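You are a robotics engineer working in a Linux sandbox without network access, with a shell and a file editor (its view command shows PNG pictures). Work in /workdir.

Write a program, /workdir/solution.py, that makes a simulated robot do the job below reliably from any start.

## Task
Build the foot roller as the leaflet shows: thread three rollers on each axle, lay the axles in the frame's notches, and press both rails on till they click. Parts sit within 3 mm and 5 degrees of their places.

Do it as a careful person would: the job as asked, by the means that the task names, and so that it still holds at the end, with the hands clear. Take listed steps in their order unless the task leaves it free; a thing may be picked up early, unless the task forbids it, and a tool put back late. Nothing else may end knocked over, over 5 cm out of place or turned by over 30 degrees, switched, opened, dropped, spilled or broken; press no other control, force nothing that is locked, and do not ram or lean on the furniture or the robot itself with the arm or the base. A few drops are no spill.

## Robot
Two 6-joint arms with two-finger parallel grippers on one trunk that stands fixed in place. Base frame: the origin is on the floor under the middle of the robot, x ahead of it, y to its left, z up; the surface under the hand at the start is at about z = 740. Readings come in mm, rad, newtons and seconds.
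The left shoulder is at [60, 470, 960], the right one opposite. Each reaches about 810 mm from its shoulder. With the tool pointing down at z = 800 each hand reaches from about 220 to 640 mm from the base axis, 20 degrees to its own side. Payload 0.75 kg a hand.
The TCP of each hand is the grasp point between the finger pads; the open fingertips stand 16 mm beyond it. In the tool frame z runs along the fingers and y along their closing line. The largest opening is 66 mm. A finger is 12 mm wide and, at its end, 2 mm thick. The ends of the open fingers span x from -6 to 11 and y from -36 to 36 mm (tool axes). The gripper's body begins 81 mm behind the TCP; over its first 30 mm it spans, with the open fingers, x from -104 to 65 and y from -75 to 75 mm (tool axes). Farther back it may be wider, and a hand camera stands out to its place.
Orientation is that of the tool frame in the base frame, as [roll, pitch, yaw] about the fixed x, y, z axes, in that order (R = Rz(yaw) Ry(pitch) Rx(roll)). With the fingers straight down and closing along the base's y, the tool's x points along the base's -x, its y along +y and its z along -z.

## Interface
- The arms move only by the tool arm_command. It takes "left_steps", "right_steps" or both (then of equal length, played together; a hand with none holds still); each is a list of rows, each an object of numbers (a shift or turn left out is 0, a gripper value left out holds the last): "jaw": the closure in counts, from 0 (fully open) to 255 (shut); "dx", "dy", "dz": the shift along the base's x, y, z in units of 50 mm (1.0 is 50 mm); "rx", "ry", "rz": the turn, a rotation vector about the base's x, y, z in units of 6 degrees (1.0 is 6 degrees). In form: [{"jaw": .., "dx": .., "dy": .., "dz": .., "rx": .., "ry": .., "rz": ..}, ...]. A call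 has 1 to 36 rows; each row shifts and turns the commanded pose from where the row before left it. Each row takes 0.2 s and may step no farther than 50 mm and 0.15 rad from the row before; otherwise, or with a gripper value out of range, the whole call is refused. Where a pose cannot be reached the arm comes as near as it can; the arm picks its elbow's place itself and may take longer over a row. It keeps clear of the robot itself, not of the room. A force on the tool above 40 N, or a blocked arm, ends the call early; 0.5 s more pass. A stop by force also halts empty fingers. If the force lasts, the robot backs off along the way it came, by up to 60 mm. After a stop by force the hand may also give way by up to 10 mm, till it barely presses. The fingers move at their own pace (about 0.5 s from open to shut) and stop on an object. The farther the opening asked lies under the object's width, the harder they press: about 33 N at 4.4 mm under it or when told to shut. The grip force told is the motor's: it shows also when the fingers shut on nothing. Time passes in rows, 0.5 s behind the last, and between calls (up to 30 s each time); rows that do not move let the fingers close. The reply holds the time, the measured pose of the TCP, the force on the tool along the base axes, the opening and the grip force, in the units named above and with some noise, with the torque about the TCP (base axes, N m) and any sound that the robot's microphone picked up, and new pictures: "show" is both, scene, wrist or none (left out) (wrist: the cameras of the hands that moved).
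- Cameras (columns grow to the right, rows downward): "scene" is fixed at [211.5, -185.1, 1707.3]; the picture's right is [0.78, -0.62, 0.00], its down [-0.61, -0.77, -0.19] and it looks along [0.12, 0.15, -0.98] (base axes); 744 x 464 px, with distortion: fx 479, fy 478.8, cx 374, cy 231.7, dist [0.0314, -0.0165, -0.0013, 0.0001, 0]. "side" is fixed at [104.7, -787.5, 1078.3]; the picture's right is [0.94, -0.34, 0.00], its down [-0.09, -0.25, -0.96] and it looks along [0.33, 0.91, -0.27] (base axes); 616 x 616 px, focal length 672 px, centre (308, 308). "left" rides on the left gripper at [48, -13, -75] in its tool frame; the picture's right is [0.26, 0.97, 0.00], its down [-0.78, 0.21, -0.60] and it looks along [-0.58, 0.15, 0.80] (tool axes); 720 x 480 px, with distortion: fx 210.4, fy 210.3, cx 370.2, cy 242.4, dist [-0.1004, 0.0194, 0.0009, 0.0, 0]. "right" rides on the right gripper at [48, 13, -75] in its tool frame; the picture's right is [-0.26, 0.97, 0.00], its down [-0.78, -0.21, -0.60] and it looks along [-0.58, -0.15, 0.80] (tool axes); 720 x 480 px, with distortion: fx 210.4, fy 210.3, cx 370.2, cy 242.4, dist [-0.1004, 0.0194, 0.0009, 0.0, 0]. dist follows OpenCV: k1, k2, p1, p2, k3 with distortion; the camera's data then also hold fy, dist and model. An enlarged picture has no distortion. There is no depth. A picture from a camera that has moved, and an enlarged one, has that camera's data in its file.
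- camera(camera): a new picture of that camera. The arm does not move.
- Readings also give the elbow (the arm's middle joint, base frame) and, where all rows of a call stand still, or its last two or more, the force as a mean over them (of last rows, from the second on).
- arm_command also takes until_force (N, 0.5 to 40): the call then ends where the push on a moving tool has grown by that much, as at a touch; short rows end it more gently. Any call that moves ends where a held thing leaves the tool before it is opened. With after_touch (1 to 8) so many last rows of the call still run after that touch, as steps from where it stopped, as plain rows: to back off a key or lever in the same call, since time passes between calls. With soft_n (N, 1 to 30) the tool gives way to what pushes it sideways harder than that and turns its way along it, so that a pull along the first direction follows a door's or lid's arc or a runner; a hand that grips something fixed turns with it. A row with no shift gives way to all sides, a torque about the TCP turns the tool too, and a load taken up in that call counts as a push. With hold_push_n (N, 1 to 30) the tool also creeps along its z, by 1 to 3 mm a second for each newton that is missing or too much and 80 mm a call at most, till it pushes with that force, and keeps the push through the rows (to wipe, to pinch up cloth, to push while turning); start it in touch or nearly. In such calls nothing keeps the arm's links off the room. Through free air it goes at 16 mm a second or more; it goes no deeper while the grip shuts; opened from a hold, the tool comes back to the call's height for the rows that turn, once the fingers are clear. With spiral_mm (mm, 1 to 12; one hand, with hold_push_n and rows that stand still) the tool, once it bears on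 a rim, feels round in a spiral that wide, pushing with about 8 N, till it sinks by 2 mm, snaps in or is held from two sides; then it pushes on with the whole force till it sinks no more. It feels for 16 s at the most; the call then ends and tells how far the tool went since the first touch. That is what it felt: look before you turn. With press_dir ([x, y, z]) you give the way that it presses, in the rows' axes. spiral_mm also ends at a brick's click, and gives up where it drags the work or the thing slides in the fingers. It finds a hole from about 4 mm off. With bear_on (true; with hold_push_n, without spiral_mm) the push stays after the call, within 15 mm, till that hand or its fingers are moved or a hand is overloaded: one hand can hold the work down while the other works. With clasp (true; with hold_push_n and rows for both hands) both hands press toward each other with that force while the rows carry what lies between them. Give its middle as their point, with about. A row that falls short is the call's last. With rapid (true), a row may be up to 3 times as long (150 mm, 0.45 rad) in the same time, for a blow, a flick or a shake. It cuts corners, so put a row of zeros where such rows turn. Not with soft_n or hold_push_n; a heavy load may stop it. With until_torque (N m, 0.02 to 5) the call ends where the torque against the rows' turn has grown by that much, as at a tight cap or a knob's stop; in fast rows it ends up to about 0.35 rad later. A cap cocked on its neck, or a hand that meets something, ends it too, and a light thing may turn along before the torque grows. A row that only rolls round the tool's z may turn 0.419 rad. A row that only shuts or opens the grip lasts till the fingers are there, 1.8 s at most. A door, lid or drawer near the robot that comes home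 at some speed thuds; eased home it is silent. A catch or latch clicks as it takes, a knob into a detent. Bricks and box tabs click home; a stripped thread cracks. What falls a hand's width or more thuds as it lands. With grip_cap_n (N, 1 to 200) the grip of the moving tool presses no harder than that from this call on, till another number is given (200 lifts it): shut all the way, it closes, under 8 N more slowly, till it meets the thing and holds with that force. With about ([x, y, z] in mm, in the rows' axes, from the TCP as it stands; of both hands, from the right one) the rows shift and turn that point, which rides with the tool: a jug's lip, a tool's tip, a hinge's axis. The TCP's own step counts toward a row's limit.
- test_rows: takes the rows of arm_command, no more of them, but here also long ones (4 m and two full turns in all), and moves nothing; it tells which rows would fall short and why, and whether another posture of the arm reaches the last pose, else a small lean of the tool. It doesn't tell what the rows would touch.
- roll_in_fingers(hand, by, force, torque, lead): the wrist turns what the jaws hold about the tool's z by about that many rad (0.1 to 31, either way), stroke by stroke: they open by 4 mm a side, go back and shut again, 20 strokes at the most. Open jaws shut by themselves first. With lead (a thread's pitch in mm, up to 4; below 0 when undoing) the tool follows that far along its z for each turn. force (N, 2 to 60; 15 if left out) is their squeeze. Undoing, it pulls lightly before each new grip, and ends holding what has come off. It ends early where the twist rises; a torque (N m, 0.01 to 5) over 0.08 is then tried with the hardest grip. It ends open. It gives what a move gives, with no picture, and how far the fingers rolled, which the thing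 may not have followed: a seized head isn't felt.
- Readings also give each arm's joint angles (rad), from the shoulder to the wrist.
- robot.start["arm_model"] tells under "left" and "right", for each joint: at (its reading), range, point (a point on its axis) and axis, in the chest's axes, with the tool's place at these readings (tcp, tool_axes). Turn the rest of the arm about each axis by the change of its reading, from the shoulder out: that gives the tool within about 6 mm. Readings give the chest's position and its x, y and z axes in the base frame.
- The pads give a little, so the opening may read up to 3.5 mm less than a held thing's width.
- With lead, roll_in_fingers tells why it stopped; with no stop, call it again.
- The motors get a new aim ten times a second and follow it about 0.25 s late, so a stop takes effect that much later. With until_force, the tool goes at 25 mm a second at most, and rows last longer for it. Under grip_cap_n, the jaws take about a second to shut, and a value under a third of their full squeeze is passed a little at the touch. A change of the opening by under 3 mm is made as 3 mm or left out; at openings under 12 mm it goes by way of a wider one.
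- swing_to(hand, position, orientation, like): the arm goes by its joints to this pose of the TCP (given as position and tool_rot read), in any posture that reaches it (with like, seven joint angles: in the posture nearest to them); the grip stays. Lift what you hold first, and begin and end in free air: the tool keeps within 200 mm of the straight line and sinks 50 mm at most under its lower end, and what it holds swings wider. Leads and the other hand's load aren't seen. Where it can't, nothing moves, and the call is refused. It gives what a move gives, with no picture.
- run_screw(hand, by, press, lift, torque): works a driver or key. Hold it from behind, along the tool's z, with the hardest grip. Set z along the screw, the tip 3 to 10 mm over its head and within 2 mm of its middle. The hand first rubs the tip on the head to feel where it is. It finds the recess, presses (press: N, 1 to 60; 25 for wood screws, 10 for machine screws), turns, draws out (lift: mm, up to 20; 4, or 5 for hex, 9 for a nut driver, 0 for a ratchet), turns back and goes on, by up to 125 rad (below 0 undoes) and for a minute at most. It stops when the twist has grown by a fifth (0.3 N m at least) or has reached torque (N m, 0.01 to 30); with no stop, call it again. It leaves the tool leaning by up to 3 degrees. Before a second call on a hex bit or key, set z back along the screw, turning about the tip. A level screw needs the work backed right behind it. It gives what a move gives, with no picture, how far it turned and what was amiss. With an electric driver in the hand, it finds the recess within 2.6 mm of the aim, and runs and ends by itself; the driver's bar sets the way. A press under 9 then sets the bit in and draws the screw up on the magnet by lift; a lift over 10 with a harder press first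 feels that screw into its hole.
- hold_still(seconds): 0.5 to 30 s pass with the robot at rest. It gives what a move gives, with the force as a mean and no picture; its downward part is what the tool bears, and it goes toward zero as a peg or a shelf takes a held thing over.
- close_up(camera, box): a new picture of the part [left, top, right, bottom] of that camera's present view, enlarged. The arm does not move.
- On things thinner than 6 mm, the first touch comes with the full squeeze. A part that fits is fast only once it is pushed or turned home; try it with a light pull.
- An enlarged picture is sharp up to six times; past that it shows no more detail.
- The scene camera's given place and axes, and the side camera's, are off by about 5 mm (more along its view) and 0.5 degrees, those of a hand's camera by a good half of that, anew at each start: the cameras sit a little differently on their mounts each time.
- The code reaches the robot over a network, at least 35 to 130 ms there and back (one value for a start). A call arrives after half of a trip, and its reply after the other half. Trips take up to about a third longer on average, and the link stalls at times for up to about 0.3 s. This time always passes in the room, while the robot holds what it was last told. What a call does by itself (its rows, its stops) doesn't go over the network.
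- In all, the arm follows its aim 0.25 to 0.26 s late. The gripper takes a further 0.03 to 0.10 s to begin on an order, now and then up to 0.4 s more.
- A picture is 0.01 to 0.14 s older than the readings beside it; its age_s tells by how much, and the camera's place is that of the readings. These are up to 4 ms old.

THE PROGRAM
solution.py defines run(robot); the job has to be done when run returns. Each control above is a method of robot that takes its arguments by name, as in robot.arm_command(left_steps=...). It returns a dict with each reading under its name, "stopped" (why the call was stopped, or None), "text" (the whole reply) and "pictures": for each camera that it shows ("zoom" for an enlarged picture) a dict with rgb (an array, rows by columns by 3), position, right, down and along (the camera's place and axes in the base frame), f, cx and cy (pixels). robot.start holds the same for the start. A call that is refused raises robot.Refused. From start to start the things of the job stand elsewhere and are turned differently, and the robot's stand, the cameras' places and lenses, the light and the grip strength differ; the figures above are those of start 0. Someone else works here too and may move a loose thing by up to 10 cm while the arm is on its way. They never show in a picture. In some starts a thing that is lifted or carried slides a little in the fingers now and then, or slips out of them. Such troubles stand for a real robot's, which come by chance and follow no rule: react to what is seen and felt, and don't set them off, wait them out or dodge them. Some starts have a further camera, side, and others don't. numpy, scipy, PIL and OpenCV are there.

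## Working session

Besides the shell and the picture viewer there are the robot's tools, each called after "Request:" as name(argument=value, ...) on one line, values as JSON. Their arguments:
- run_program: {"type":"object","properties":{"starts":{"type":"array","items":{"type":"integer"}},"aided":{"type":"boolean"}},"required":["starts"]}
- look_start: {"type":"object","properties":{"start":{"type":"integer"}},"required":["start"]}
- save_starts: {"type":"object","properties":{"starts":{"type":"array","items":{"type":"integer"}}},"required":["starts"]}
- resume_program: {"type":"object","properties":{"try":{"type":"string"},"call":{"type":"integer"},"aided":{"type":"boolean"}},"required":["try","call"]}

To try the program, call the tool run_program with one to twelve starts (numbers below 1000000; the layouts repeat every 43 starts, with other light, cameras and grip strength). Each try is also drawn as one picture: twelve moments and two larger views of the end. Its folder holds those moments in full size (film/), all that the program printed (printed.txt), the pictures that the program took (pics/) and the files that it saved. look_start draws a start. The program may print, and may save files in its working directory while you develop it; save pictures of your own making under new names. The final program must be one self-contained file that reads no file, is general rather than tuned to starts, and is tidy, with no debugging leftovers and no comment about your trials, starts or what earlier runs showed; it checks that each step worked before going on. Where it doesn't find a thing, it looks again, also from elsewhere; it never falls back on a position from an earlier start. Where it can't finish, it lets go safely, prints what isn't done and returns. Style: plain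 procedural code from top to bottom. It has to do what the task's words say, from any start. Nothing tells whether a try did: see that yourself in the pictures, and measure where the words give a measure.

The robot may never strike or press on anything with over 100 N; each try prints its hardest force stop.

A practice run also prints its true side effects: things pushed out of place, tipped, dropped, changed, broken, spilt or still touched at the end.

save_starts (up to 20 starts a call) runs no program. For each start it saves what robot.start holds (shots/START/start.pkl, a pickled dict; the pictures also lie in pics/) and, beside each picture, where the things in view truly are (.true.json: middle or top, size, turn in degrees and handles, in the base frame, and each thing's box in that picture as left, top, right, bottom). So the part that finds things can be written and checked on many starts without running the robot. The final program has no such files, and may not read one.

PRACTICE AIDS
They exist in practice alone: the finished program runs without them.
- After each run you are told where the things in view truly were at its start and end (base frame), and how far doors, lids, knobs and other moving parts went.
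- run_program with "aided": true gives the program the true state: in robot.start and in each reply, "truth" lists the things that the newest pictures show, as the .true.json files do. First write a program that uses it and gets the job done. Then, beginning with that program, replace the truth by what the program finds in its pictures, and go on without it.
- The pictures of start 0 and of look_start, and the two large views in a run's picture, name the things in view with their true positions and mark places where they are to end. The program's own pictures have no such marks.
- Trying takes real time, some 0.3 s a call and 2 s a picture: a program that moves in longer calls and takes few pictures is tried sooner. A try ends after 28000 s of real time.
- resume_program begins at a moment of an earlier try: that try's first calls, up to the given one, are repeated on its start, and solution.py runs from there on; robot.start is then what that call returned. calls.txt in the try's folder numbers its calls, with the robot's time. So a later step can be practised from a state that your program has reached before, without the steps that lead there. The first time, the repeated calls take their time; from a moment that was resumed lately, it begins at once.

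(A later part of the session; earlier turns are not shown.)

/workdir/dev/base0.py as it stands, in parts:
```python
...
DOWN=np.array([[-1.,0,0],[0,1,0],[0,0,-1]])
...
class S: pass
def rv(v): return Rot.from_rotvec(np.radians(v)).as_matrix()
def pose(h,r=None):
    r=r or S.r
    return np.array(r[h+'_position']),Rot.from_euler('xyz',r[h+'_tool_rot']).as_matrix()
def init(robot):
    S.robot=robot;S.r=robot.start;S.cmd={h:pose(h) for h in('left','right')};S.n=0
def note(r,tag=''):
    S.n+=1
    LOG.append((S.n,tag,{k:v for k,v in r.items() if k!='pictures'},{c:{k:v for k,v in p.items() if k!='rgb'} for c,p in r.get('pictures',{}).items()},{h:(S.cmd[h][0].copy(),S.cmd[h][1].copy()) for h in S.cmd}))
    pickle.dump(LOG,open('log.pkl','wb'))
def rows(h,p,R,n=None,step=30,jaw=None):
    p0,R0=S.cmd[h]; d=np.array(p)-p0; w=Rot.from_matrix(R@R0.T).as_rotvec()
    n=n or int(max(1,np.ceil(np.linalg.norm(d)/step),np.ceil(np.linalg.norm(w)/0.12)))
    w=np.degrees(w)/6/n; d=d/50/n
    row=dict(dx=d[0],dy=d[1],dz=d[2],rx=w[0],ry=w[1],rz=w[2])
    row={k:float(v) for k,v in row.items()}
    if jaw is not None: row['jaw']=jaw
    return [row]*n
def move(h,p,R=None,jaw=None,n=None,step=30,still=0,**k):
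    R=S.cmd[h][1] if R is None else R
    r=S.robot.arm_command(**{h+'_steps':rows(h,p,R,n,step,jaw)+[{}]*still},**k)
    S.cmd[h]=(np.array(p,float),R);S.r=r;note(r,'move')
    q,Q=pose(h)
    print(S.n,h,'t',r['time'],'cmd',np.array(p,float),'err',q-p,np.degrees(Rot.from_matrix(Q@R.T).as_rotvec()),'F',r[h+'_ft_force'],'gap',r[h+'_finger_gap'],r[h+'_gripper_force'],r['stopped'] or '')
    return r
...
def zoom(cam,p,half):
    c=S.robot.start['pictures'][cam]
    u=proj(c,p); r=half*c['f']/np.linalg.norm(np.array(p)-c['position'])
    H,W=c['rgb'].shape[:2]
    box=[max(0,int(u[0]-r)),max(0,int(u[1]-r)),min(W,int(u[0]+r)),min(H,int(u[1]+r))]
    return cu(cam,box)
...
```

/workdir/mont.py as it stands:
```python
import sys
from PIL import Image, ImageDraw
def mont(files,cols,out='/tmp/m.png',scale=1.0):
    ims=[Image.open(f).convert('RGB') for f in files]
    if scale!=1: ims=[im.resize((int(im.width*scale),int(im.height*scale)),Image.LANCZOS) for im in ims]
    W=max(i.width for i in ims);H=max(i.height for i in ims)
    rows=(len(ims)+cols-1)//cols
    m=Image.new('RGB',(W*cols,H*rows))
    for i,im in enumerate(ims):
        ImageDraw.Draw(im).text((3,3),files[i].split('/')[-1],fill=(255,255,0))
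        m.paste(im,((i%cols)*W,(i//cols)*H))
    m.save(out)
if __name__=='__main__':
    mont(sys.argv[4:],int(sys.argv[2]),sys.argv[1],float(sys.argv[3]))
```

View /tmp/m.png

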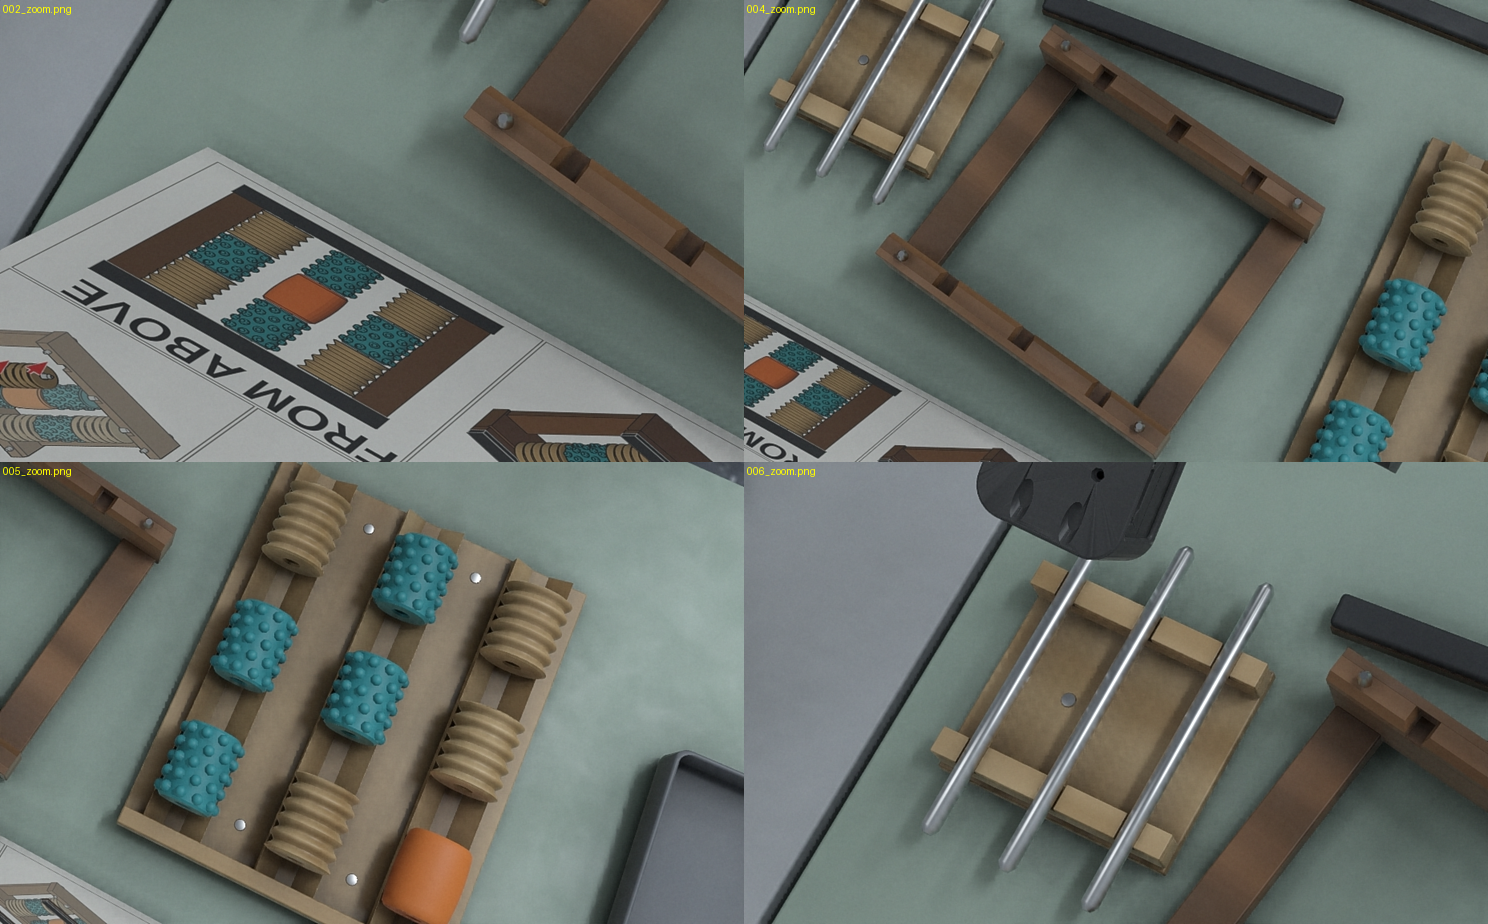

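View /tmp/m2.png

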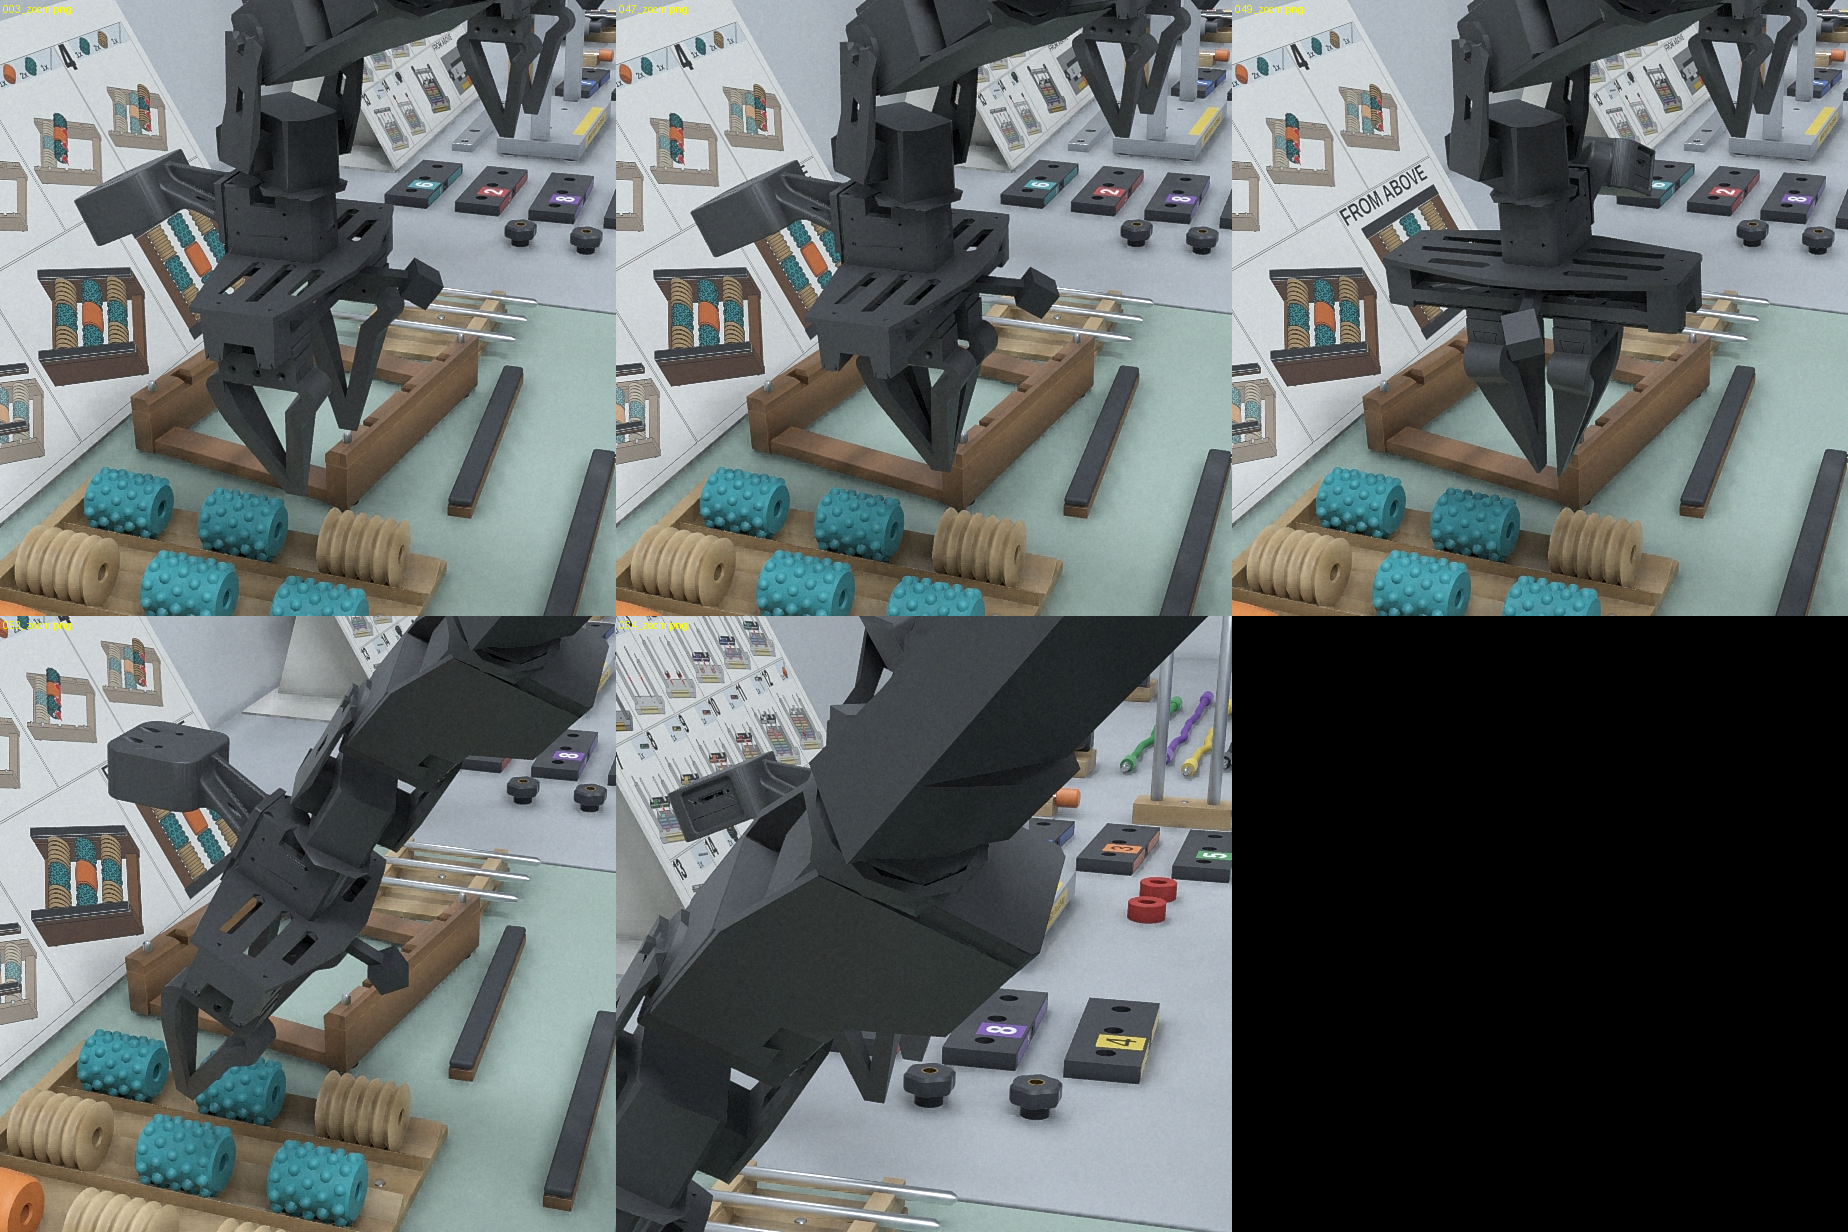

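```bash
cd /workdir; P=runs/005_start2/pics; python3 mont.py /tmp/m.png 2 1 $P/001_left.png $P/045_left.png $P/048_left.png $P/050_left.png $P/053_right.png $P/055_right.png; cat runs/005_start2/calls.txt | tail -12
```

```text
38 30.9 s arm_command
39 31.7 s arm_command
40 33.7 s arm_command
41 33.8 s close_up
42 38.0 s arm_command
43 38.1 s close_up
44 42.4 s arm_command
45 42.5 s close_up
46 44.5 s arm_command
47 44.6 s close_up
48 47.2 s arm_command
49 47.3 s test_rows
```

View /tmp/m.png

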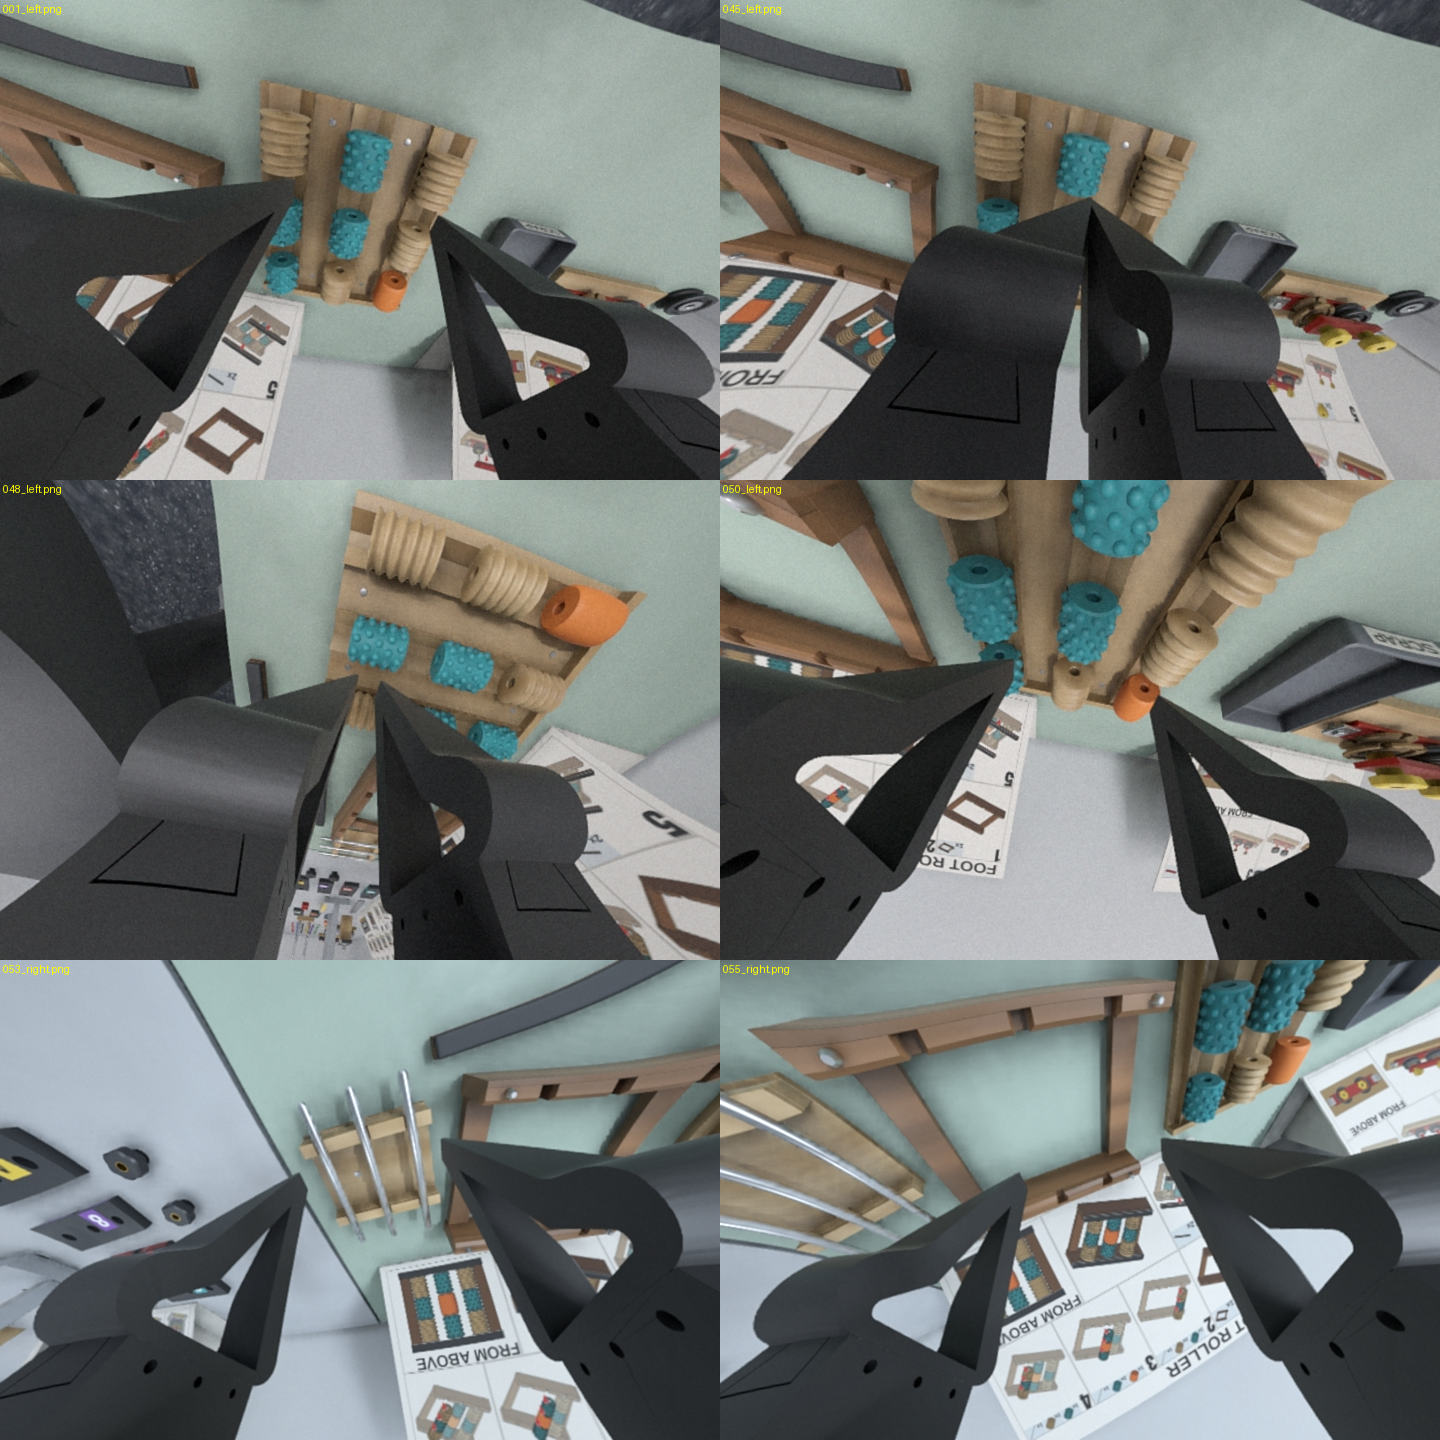

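```bash
cd /workdir; cat > dev/kin.py <<'E'
import numpy as np
from scipy.spatial.transform import Rotation as Rot
J=[0,1,3,4,5,6]
def arm(start,h):
    m=start['arm_model'][h]; C=np.array(start['chest axes']).T; c=np.array(start['chest position'])
    ax=np.array(m['axis'])[J]; ax/=np.linalg.norm(ax,axis=1)[:,None]
    R=Rot.from_matrix(np.array(m['tool_axes']).T).as_matrix()
    return dict(at=np.array(m['at'])[J],pt=np.array(m['point'])[J]+[0,0,960],ax=ax,tcp=np.array(m['tcp'])+[0,0,960],R=R,rng=np.array(m['range'])[J])
def fk(a,q,jac=False):
    R=np.eye(3);t=np.zeros(3);axs=[];pts=[]
    for i in range(6):
        axs.append(R@a['ax'][i]);pts.append(R@a['pt'][i]+t)
        Ri=Rot.from_rotvec(a['ax'][i]*(q[i]-a['at'][i])).as_matrix()
        t=t+R@(a['pt'][i]-Ri@a['pt'][i]);R=R@Ri
    p=R@a['tcp']+t
    if jac:
        axs=np.array(axs);pts=np.array(pts)
        return p,R@a['R'],np.vstack([np.cross(axs,p-pts).T,axs.T]),pts,axs
    return p,R@a['R']
def ik(a,p,R,q):
    q=np.array(q,float)
    for i in range(50):
        p0,R0,Jm,_,_=fk(a,q,True)
        e=np.r_[p-p0,200*Rot.from_matrix(R@R0.T).as_rotvec()];Jm[3:]*=200
        if np.linalg.norm(e)<1e-3:break
        d=np.linalg.solve(Jm.T@Jm+4*np.eye(6),Jm.T@e)
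        q+=d*min(1,0.4/np.abs(d).max())
    return q
E
cat > dev/an1.py <<'E'
import sys,pickle;sys.path.insert(0,'dev')
from kin import *
np.set_printoptions(precision=1,suppress=True,linewidth=170)
st=pickle.load(open('shots/2/start.pkl','rb'));L=pickle.load(open('runs/005_start2/log.pkl','rb'))
a=arm(st,'left');q0=None
for n,tag,r,pics,cmd in L:
    if tag!='move':continue
    qr=np.array(r['left_joint angles'])[J];p=np.array(r['left_position']);R=Rot.from_euler('xyz',r['left_tool_rot']).as_matrix()
    q=ik(a,p,R,qr);qc=ik(a,*cmd['left'],qr)
    if q0 is None:q0=q
    print(n,'fkerr',fk(a,qr)[0]-p,'dq',(q-q0)*1e3,'cmd-q',(qc-q)*1e3);q0=q
print(L[0][2]['truth'][:2])
E
python3 dev/an1.py
```

```text
1 fkerr [-0.3  0.1 -0.1] dq [0. 0. 0. 0. 0. 0.] cmd-q [ 1.8 16.2 -4.7 -3.8 -5.1  2.9]
2 fkerr [ 0.2 -0.2 -0.4] dq [-0.4  2.8  0.8  1.4 -2.  -1.1] cmd-q [ 2.2 13.4 -5.5 -5.2 -3.1  4. ]
4 fkerr [ 0.1 -0.3  0.1] dq [-0.7  0.5  1.1  0.9 -2.2 -5.3] cmd-q [  1.5  15.3 -10.4  -6.1   0.5   7.9]
5 fkerr [ 0.1 -0.5  0.2] dq [-0.3  2.5  1.2 -0.4 -0.9  1.9] cmd-q [  0.4  15.  -15.3  -5.7   2.9   4.5]
6 fkerr [ 0.2 -0.3  0.3] dq [-1.6  0.4 -0.3  0.  -0.1 -1.6] cmd-q [  0.6  16.9 -18.7  -5.7   4.4   4.8]
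7 fkerr [ 0.1  0.3 -0.5] dq [-0.1  3.1 -2.4 -1.8  0.5  0.7] cmd-q [ -0.7  16.1 -20.1  -3.9   5.4   2.7]
8 fkerr [-0.3  0.1  0.2] dq [-3.7  2.4 -3.5  1.8 -0.1 -4.6] cmd-q [  1.6  16.  -20.3  -5.7   6.9   5.8]
9 fkerr [-0.2  0.4 -0.5] dq [-0.2  0.6 -1.7  0.   1.1 -2.2] cmd-q [  0.5  17.7 -22.4  -5.7   7.2   6.7]
10 fkerr [-0.1  0.2  0.3] dq [ 0.6  1.4 -1.1 -1.8  0.9  1.4] cmd-q [  1.3  14.  -17.5  -3.9   4.8   6.6]
11 fkerr [-0.2  0.2  0.3] dq [-0.1  0.2 -0.4 -0.   0.1 -0.1] cmd-q [  2.8  11.5 -13.3  -3.9   3.2   8.2]
12 fkerr [ 0.3 -0.   0.4] dq [-0.4  0.8 -1.   1.4  1.7 -1. ] cmd-q [ 4.6  8.3 -8.6 -5.2  0.1 10.6]
13 fkerr [-0.   0.7  0.2] dq [ 1.6 -1.3  3.2  0.4 -4.7  3.4] cmd-q [ 4.4  7.3 -8.  -5.7  3.3  8.6]
14 fkerr [-0.1  0.3  0.2] dq [ 0.5  0.9  1.5 -0.8  3.2  0.9] cmd-q [ 5.4  4.  -5.8 -4.8 -1.2  9.2]
15 fkerr [-0.1 -0.5  0.4] dq [-0.1 -0.   3.   1.4 -1.4 -0.8] cmd-q [ 6.9  1.7 -5.1 -6.2 -1.2 11.4]
16 fkerr [ 0.3 -0.4  0.6] dq [ 0.9  0.1  3.5 -0.4 -0.9  1. ] cmd-q [ 4.2 -0.2 -5.8 -5.8 -1.5  8.5]
17 fkerr [ 0.1 -0.2  0.2] dq [ 0.1 -1.2  4.1  0.  -3.   0.1] cmd-q [ 2.3 -0.8 -7.  -5.8  0.4  6.6]
18 fkerr [-0.2 -0.   0.2] dq [ 0.1  0.3  2.6 -0.4 -1.4  0.3] cmd-q [ 0.3 -2.8 -6.8 -5.4  0.7  4.5]
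19 fkerr [-0.  -0.2  0. ] dq [-0.7 -0.1  1.7  1.4  0.  -1.4] cmd-q [-0.8 -4.5 -5.6 -6.8 -0.4  4. ]
20 fkerr [-0.2 -0.6  0. ] dq [-3.8 -0.4  5.6 -0.5 -2.4 -5.6] cmd-q [ 1.1 -5.9 -8.4 -6.3  0.9  7.7]
21 fkerr [-0.1 -0.7  0. ] dq [-0.  -0.4  0.7  0.  -0.3 -0. ] cmd-q [-0.7 -7.2 -6.2 -6.3  0.1  5.9]
22 fkerr [-0.1  0.3 -0.5] dq [-0.2 -0.2  0.3  0.  -0.1  1.8] cmd-q [ 1.3 -5.3 -9.3 -6.3  1.3  5.9]
23 fkerr [0.1 0.2 0.4] dq [ 0.1 -0.2  0.4  0.  -0.1  0.1] cmd-q [  3.1  -3.3 -12.5  -6.3   2.5   7.7]
24 fkerr [0.2 0.  0.3] dq [-0.1  0.1 -0.5 -0.   0.4 -0.1] cmd-q [  5.   -1.6 -14.9  -6.3   3.1   9.6]
25 fkerr [-0.3 -0.4  0.2] dq [ 1.1 -1.   1.2 -1.3 -1.8  1.7] cmd-q [  5.8   1.2 -18.9  -5.    6.    9.8]
26 fkerr [-0.3 -0.1 -0. ] dq [ 0.6  0.2 -1.1  0.   0.9  0.6] cmd-q [  7.1   2.7 -20.7  -5.    6.2  11.1]
27 fkerr [ 0.2  0.2 -0. ] dq [ 3.4 -0.5 -1.1  1.8  0.4  2.5] cmd-q [  5.6   5.  -22.5  -6.8   7.   10.4]
28 fkerr [0.6 0.1 0.2] dq [ 0.7 -0.2 -0.9 -0.7  0.2  1. ] cmd-q [  4.9   3.7 -22.9  -6.1   9.6   9.3]
29 fkerr [-0.3 -0.4  0.4] dq [-0.2  1.  -5.8 -0.   4.8 -0.2] cmd-q [  5.1   1.2 -18.5  -6.1   7.6   9.5]
30 fkerr [-0.4 -0.4  0.2] dq [-0.1  0.3 -1.3  0.3  4.5 -0.2] cmd-q [  5.2  -0.7 -18.6  -6.4   5.9   9.7]
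31 fkerr [-0.2 -0.5  0.2] dq [ 0.  -0.3 -4.8 -0.   5.1  0.1] cmd-q [  5.1  -1.8 -15.1  -6.4   3.6   9.7]
32 fkerr [-0.3 -0.4 -0. ] dq [ 0.   0.1 -0.9 -0.   0.8  0. ] cmd-q [  5.1  -3.4 -15.5  -6.4   5.7   9.6]
33 fkerr [-0.5 -0.3 -0.2] dq [ 0.1 -1.3  1.4 -0.  -0.1  0.1] cmd-q [  5.   -3.5 -18.3  -6.4   8.6   9.6]
34 fkerr [-0.4 -0.3 -0.4] dq [ 0.1 -0.5  0.1  0.   0.4  0.1] cmd-q [  4.9  -1.5 -17.1  -6.4   5.3   9.4]
35 fkerr [-0.3 -0.2 -0.1] dq [ 0.2  0.  -0.4  0.   0.4  0.2] cmd-q [  4.7  -0.1 -15.3  -6.4   2.1   9.2]
36 fkerr [-0.2 -0.2 -0.1] dq [ 0.1  0.8 -1.3 -0.   0.5  0.1] cmd-q [  4.6   0.6 -12.6  -6.4  -1.2   9.2]
37 fkerr [-0.4 -0.2 -0.2] dq [-0.6 -1.1  1.4  0.8 -5.9 -1. ] cmd-q [  5.2   3.2 -12.7  -7.2   1.8  10.1]
38 fkerr [-0.3 -0.3 -0.2] dq [ 0.4  0.4 -0.6 -0.7 -0.6  0.7] cmd-q [  4.9   4.3 -10.8  -6.5  -0.5   9.5]
39 fkerr [-0.3 -0.3 -0.1] dq [ 0.1 -0.1  0.6 -0.3 -2.8  0.2] cmd-q [  4.8   6.  -10.   -6.2  -0.5   9.2]
40 fkerr [-0.3 -0.3 -0.1] dq [0. 0. 0. 0. 0. 0.] cmd-q [  4.8   6.  -10.   -6.2  -0.5   9.2]
42 fkerr [ 0.3  0.3 -0.1] dq [   -2.4     3.4   -10.5    14.7    21.9 -1578. ] cmd-q [  7.4   2.7   0.2 -22.2 -22.4  17.2]
44 fkerr [-0.4 -0.3 -0.4] dq [  79.1  -14.9  246.3 -685.9 -560.9 2169.3] cmd-q [  6.3  17.5 -17.5 -11.5  13.3  20. ]
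46 fkerr [-0.3  0.1 -0.3] dq [-0.   0.2  0.1 -0.3 -0.2  0.3] cmd-q [  6.3  17.3 -17.6 -11.2  13.5  19.7]
48 fkerr [-0.3  0.  -0.1] dq [ 0.6  0.3  0.7 -5.5 -0.2  7.3] cmd-q [  5.7  17.  -18.3  -5.7  13.7  12.4]
[{'name': 'roller frame', 'centre': [509.0, -47.0, 766.0], 'size': [200.0, 174.0, 52.0], 'yaw': -99.0, 'tilt': 0, 'foot_top_z': [740.0, 792.0]}, {'name': 'roller axle', 'centre': [470.0, -181.0, 762.0], 'size': [8.0, 8.0, 160.0], 'yaw': -90.0, 'tilt': 90, 'foot_top_z': [757.0, 767.0]}]
```

```bash
cd /workdir; cat dev/base0.py dev/kin.py > solution.py; cat >> solution.py <<'E'
def both(pl,Rl,pr,Rr,**k):
    n=max(len(rows('left',pl,Rl)),len(rows('right',pr,Rr)))
    if n>36: n=36
    r=S.robot.arm_command(left_steps=rows('left',pl,Rl,n),right_steps=rows('right',pr,Rr,n),**k)
    S.cmd['left']=(np.array(pl,float),Rl);S.cmd['right']=(np.array(pr,float),Rr);S.r=r;note(r,'move')
    print(S.n,'t',r['time'],pose('left')[0]-pl,pose('right')[0]-pr,r['stopped'] or '')
def run(robot):
    init(robot)
    T=robot.start['truth']
    fr=[t for t in T if t['name']=='roller frame'][0]['centre']
    sm=[t for t in T if t['name']=='smooth roller'][0]['centre']
    o=np.array([sm[0]-508,sm[1]-225,0])
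    both([250,420,950],DOWN,[250,-420,950],DOWN,show='scene')
    zoom('scene',fr,130);zoom('scene',o+[430,155,760],150);zoom('scene',o+[420,-270,760],100)
    for t in T:
        if t['name']=='keeper rail': zoom('scene',t['centre'],110)
    rng=np.random.default_rng(1)
    views=[([0,0,870],0,0,0),([-40,40,850],0,-25,0),([20,-40,860],-20,-20,0),([-30,30,900],0,0,60),([-30,-30,880],0,0,-60),([0,0,860],-25,0,-90),([-60,0,930],0,-10,0),([-20,0,850],-15,-30,20),([0,0,880],0,0,90),([0,0,870],0,0,0)]
    for d,rx,ry,rz in views:
        pl=o+[420,155,0]+d; Rl=rv([rx,ry,0])@rv([0,0,rz])@DOWN
        pr=o+[410,-240,0]+np.array(d)*[1,-1,1]; Rr=rv([-rx,ry,0])@rv([0,0,-rz])@DOWN
        both(pl,Rl,pr,Rr,show='wrist')
    A={h:arm(robot.start,h) for h in('left','right')}
    q={h:ik(A[h],*S.cmd[h],np.array(S.r[h+'_joint angles'])[J]) for h in A}
    amp=np.array([8,25,25,40,40,40])*1e-3
    for k in range(6):
        for s in(1,-1):
            if k in(0,1,2):
                dq=np.zeros(6);dq[k::3]=amp[k::3]*s*1.5
                both(*fk(A['left'],q['left']+dq),*fk(A['right'],q['right']+dq))
                both(*fk(A['left'],q['left']),*fk(A['right'],q['right']),show='wrist')
    for k in range(40):
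        dq=rng.uniform(-1,1,6)*amp
        both(*fk(A['left'],q['left']+dq),*fk(A['right'],q['right']+dq))
    both([250,420,950],DOWN,[250,-420,950],DOWN)
    for d,rx,ry,rz in views[:8]:
        move('right',np.array([fr[0]-60,fr[1]-30,0])+d,rv([15-rx*.5,ry*.7-10,0])@rv([0,0,-rz])@DOWN,show='wrist')
E
```

```text
(no output)
```

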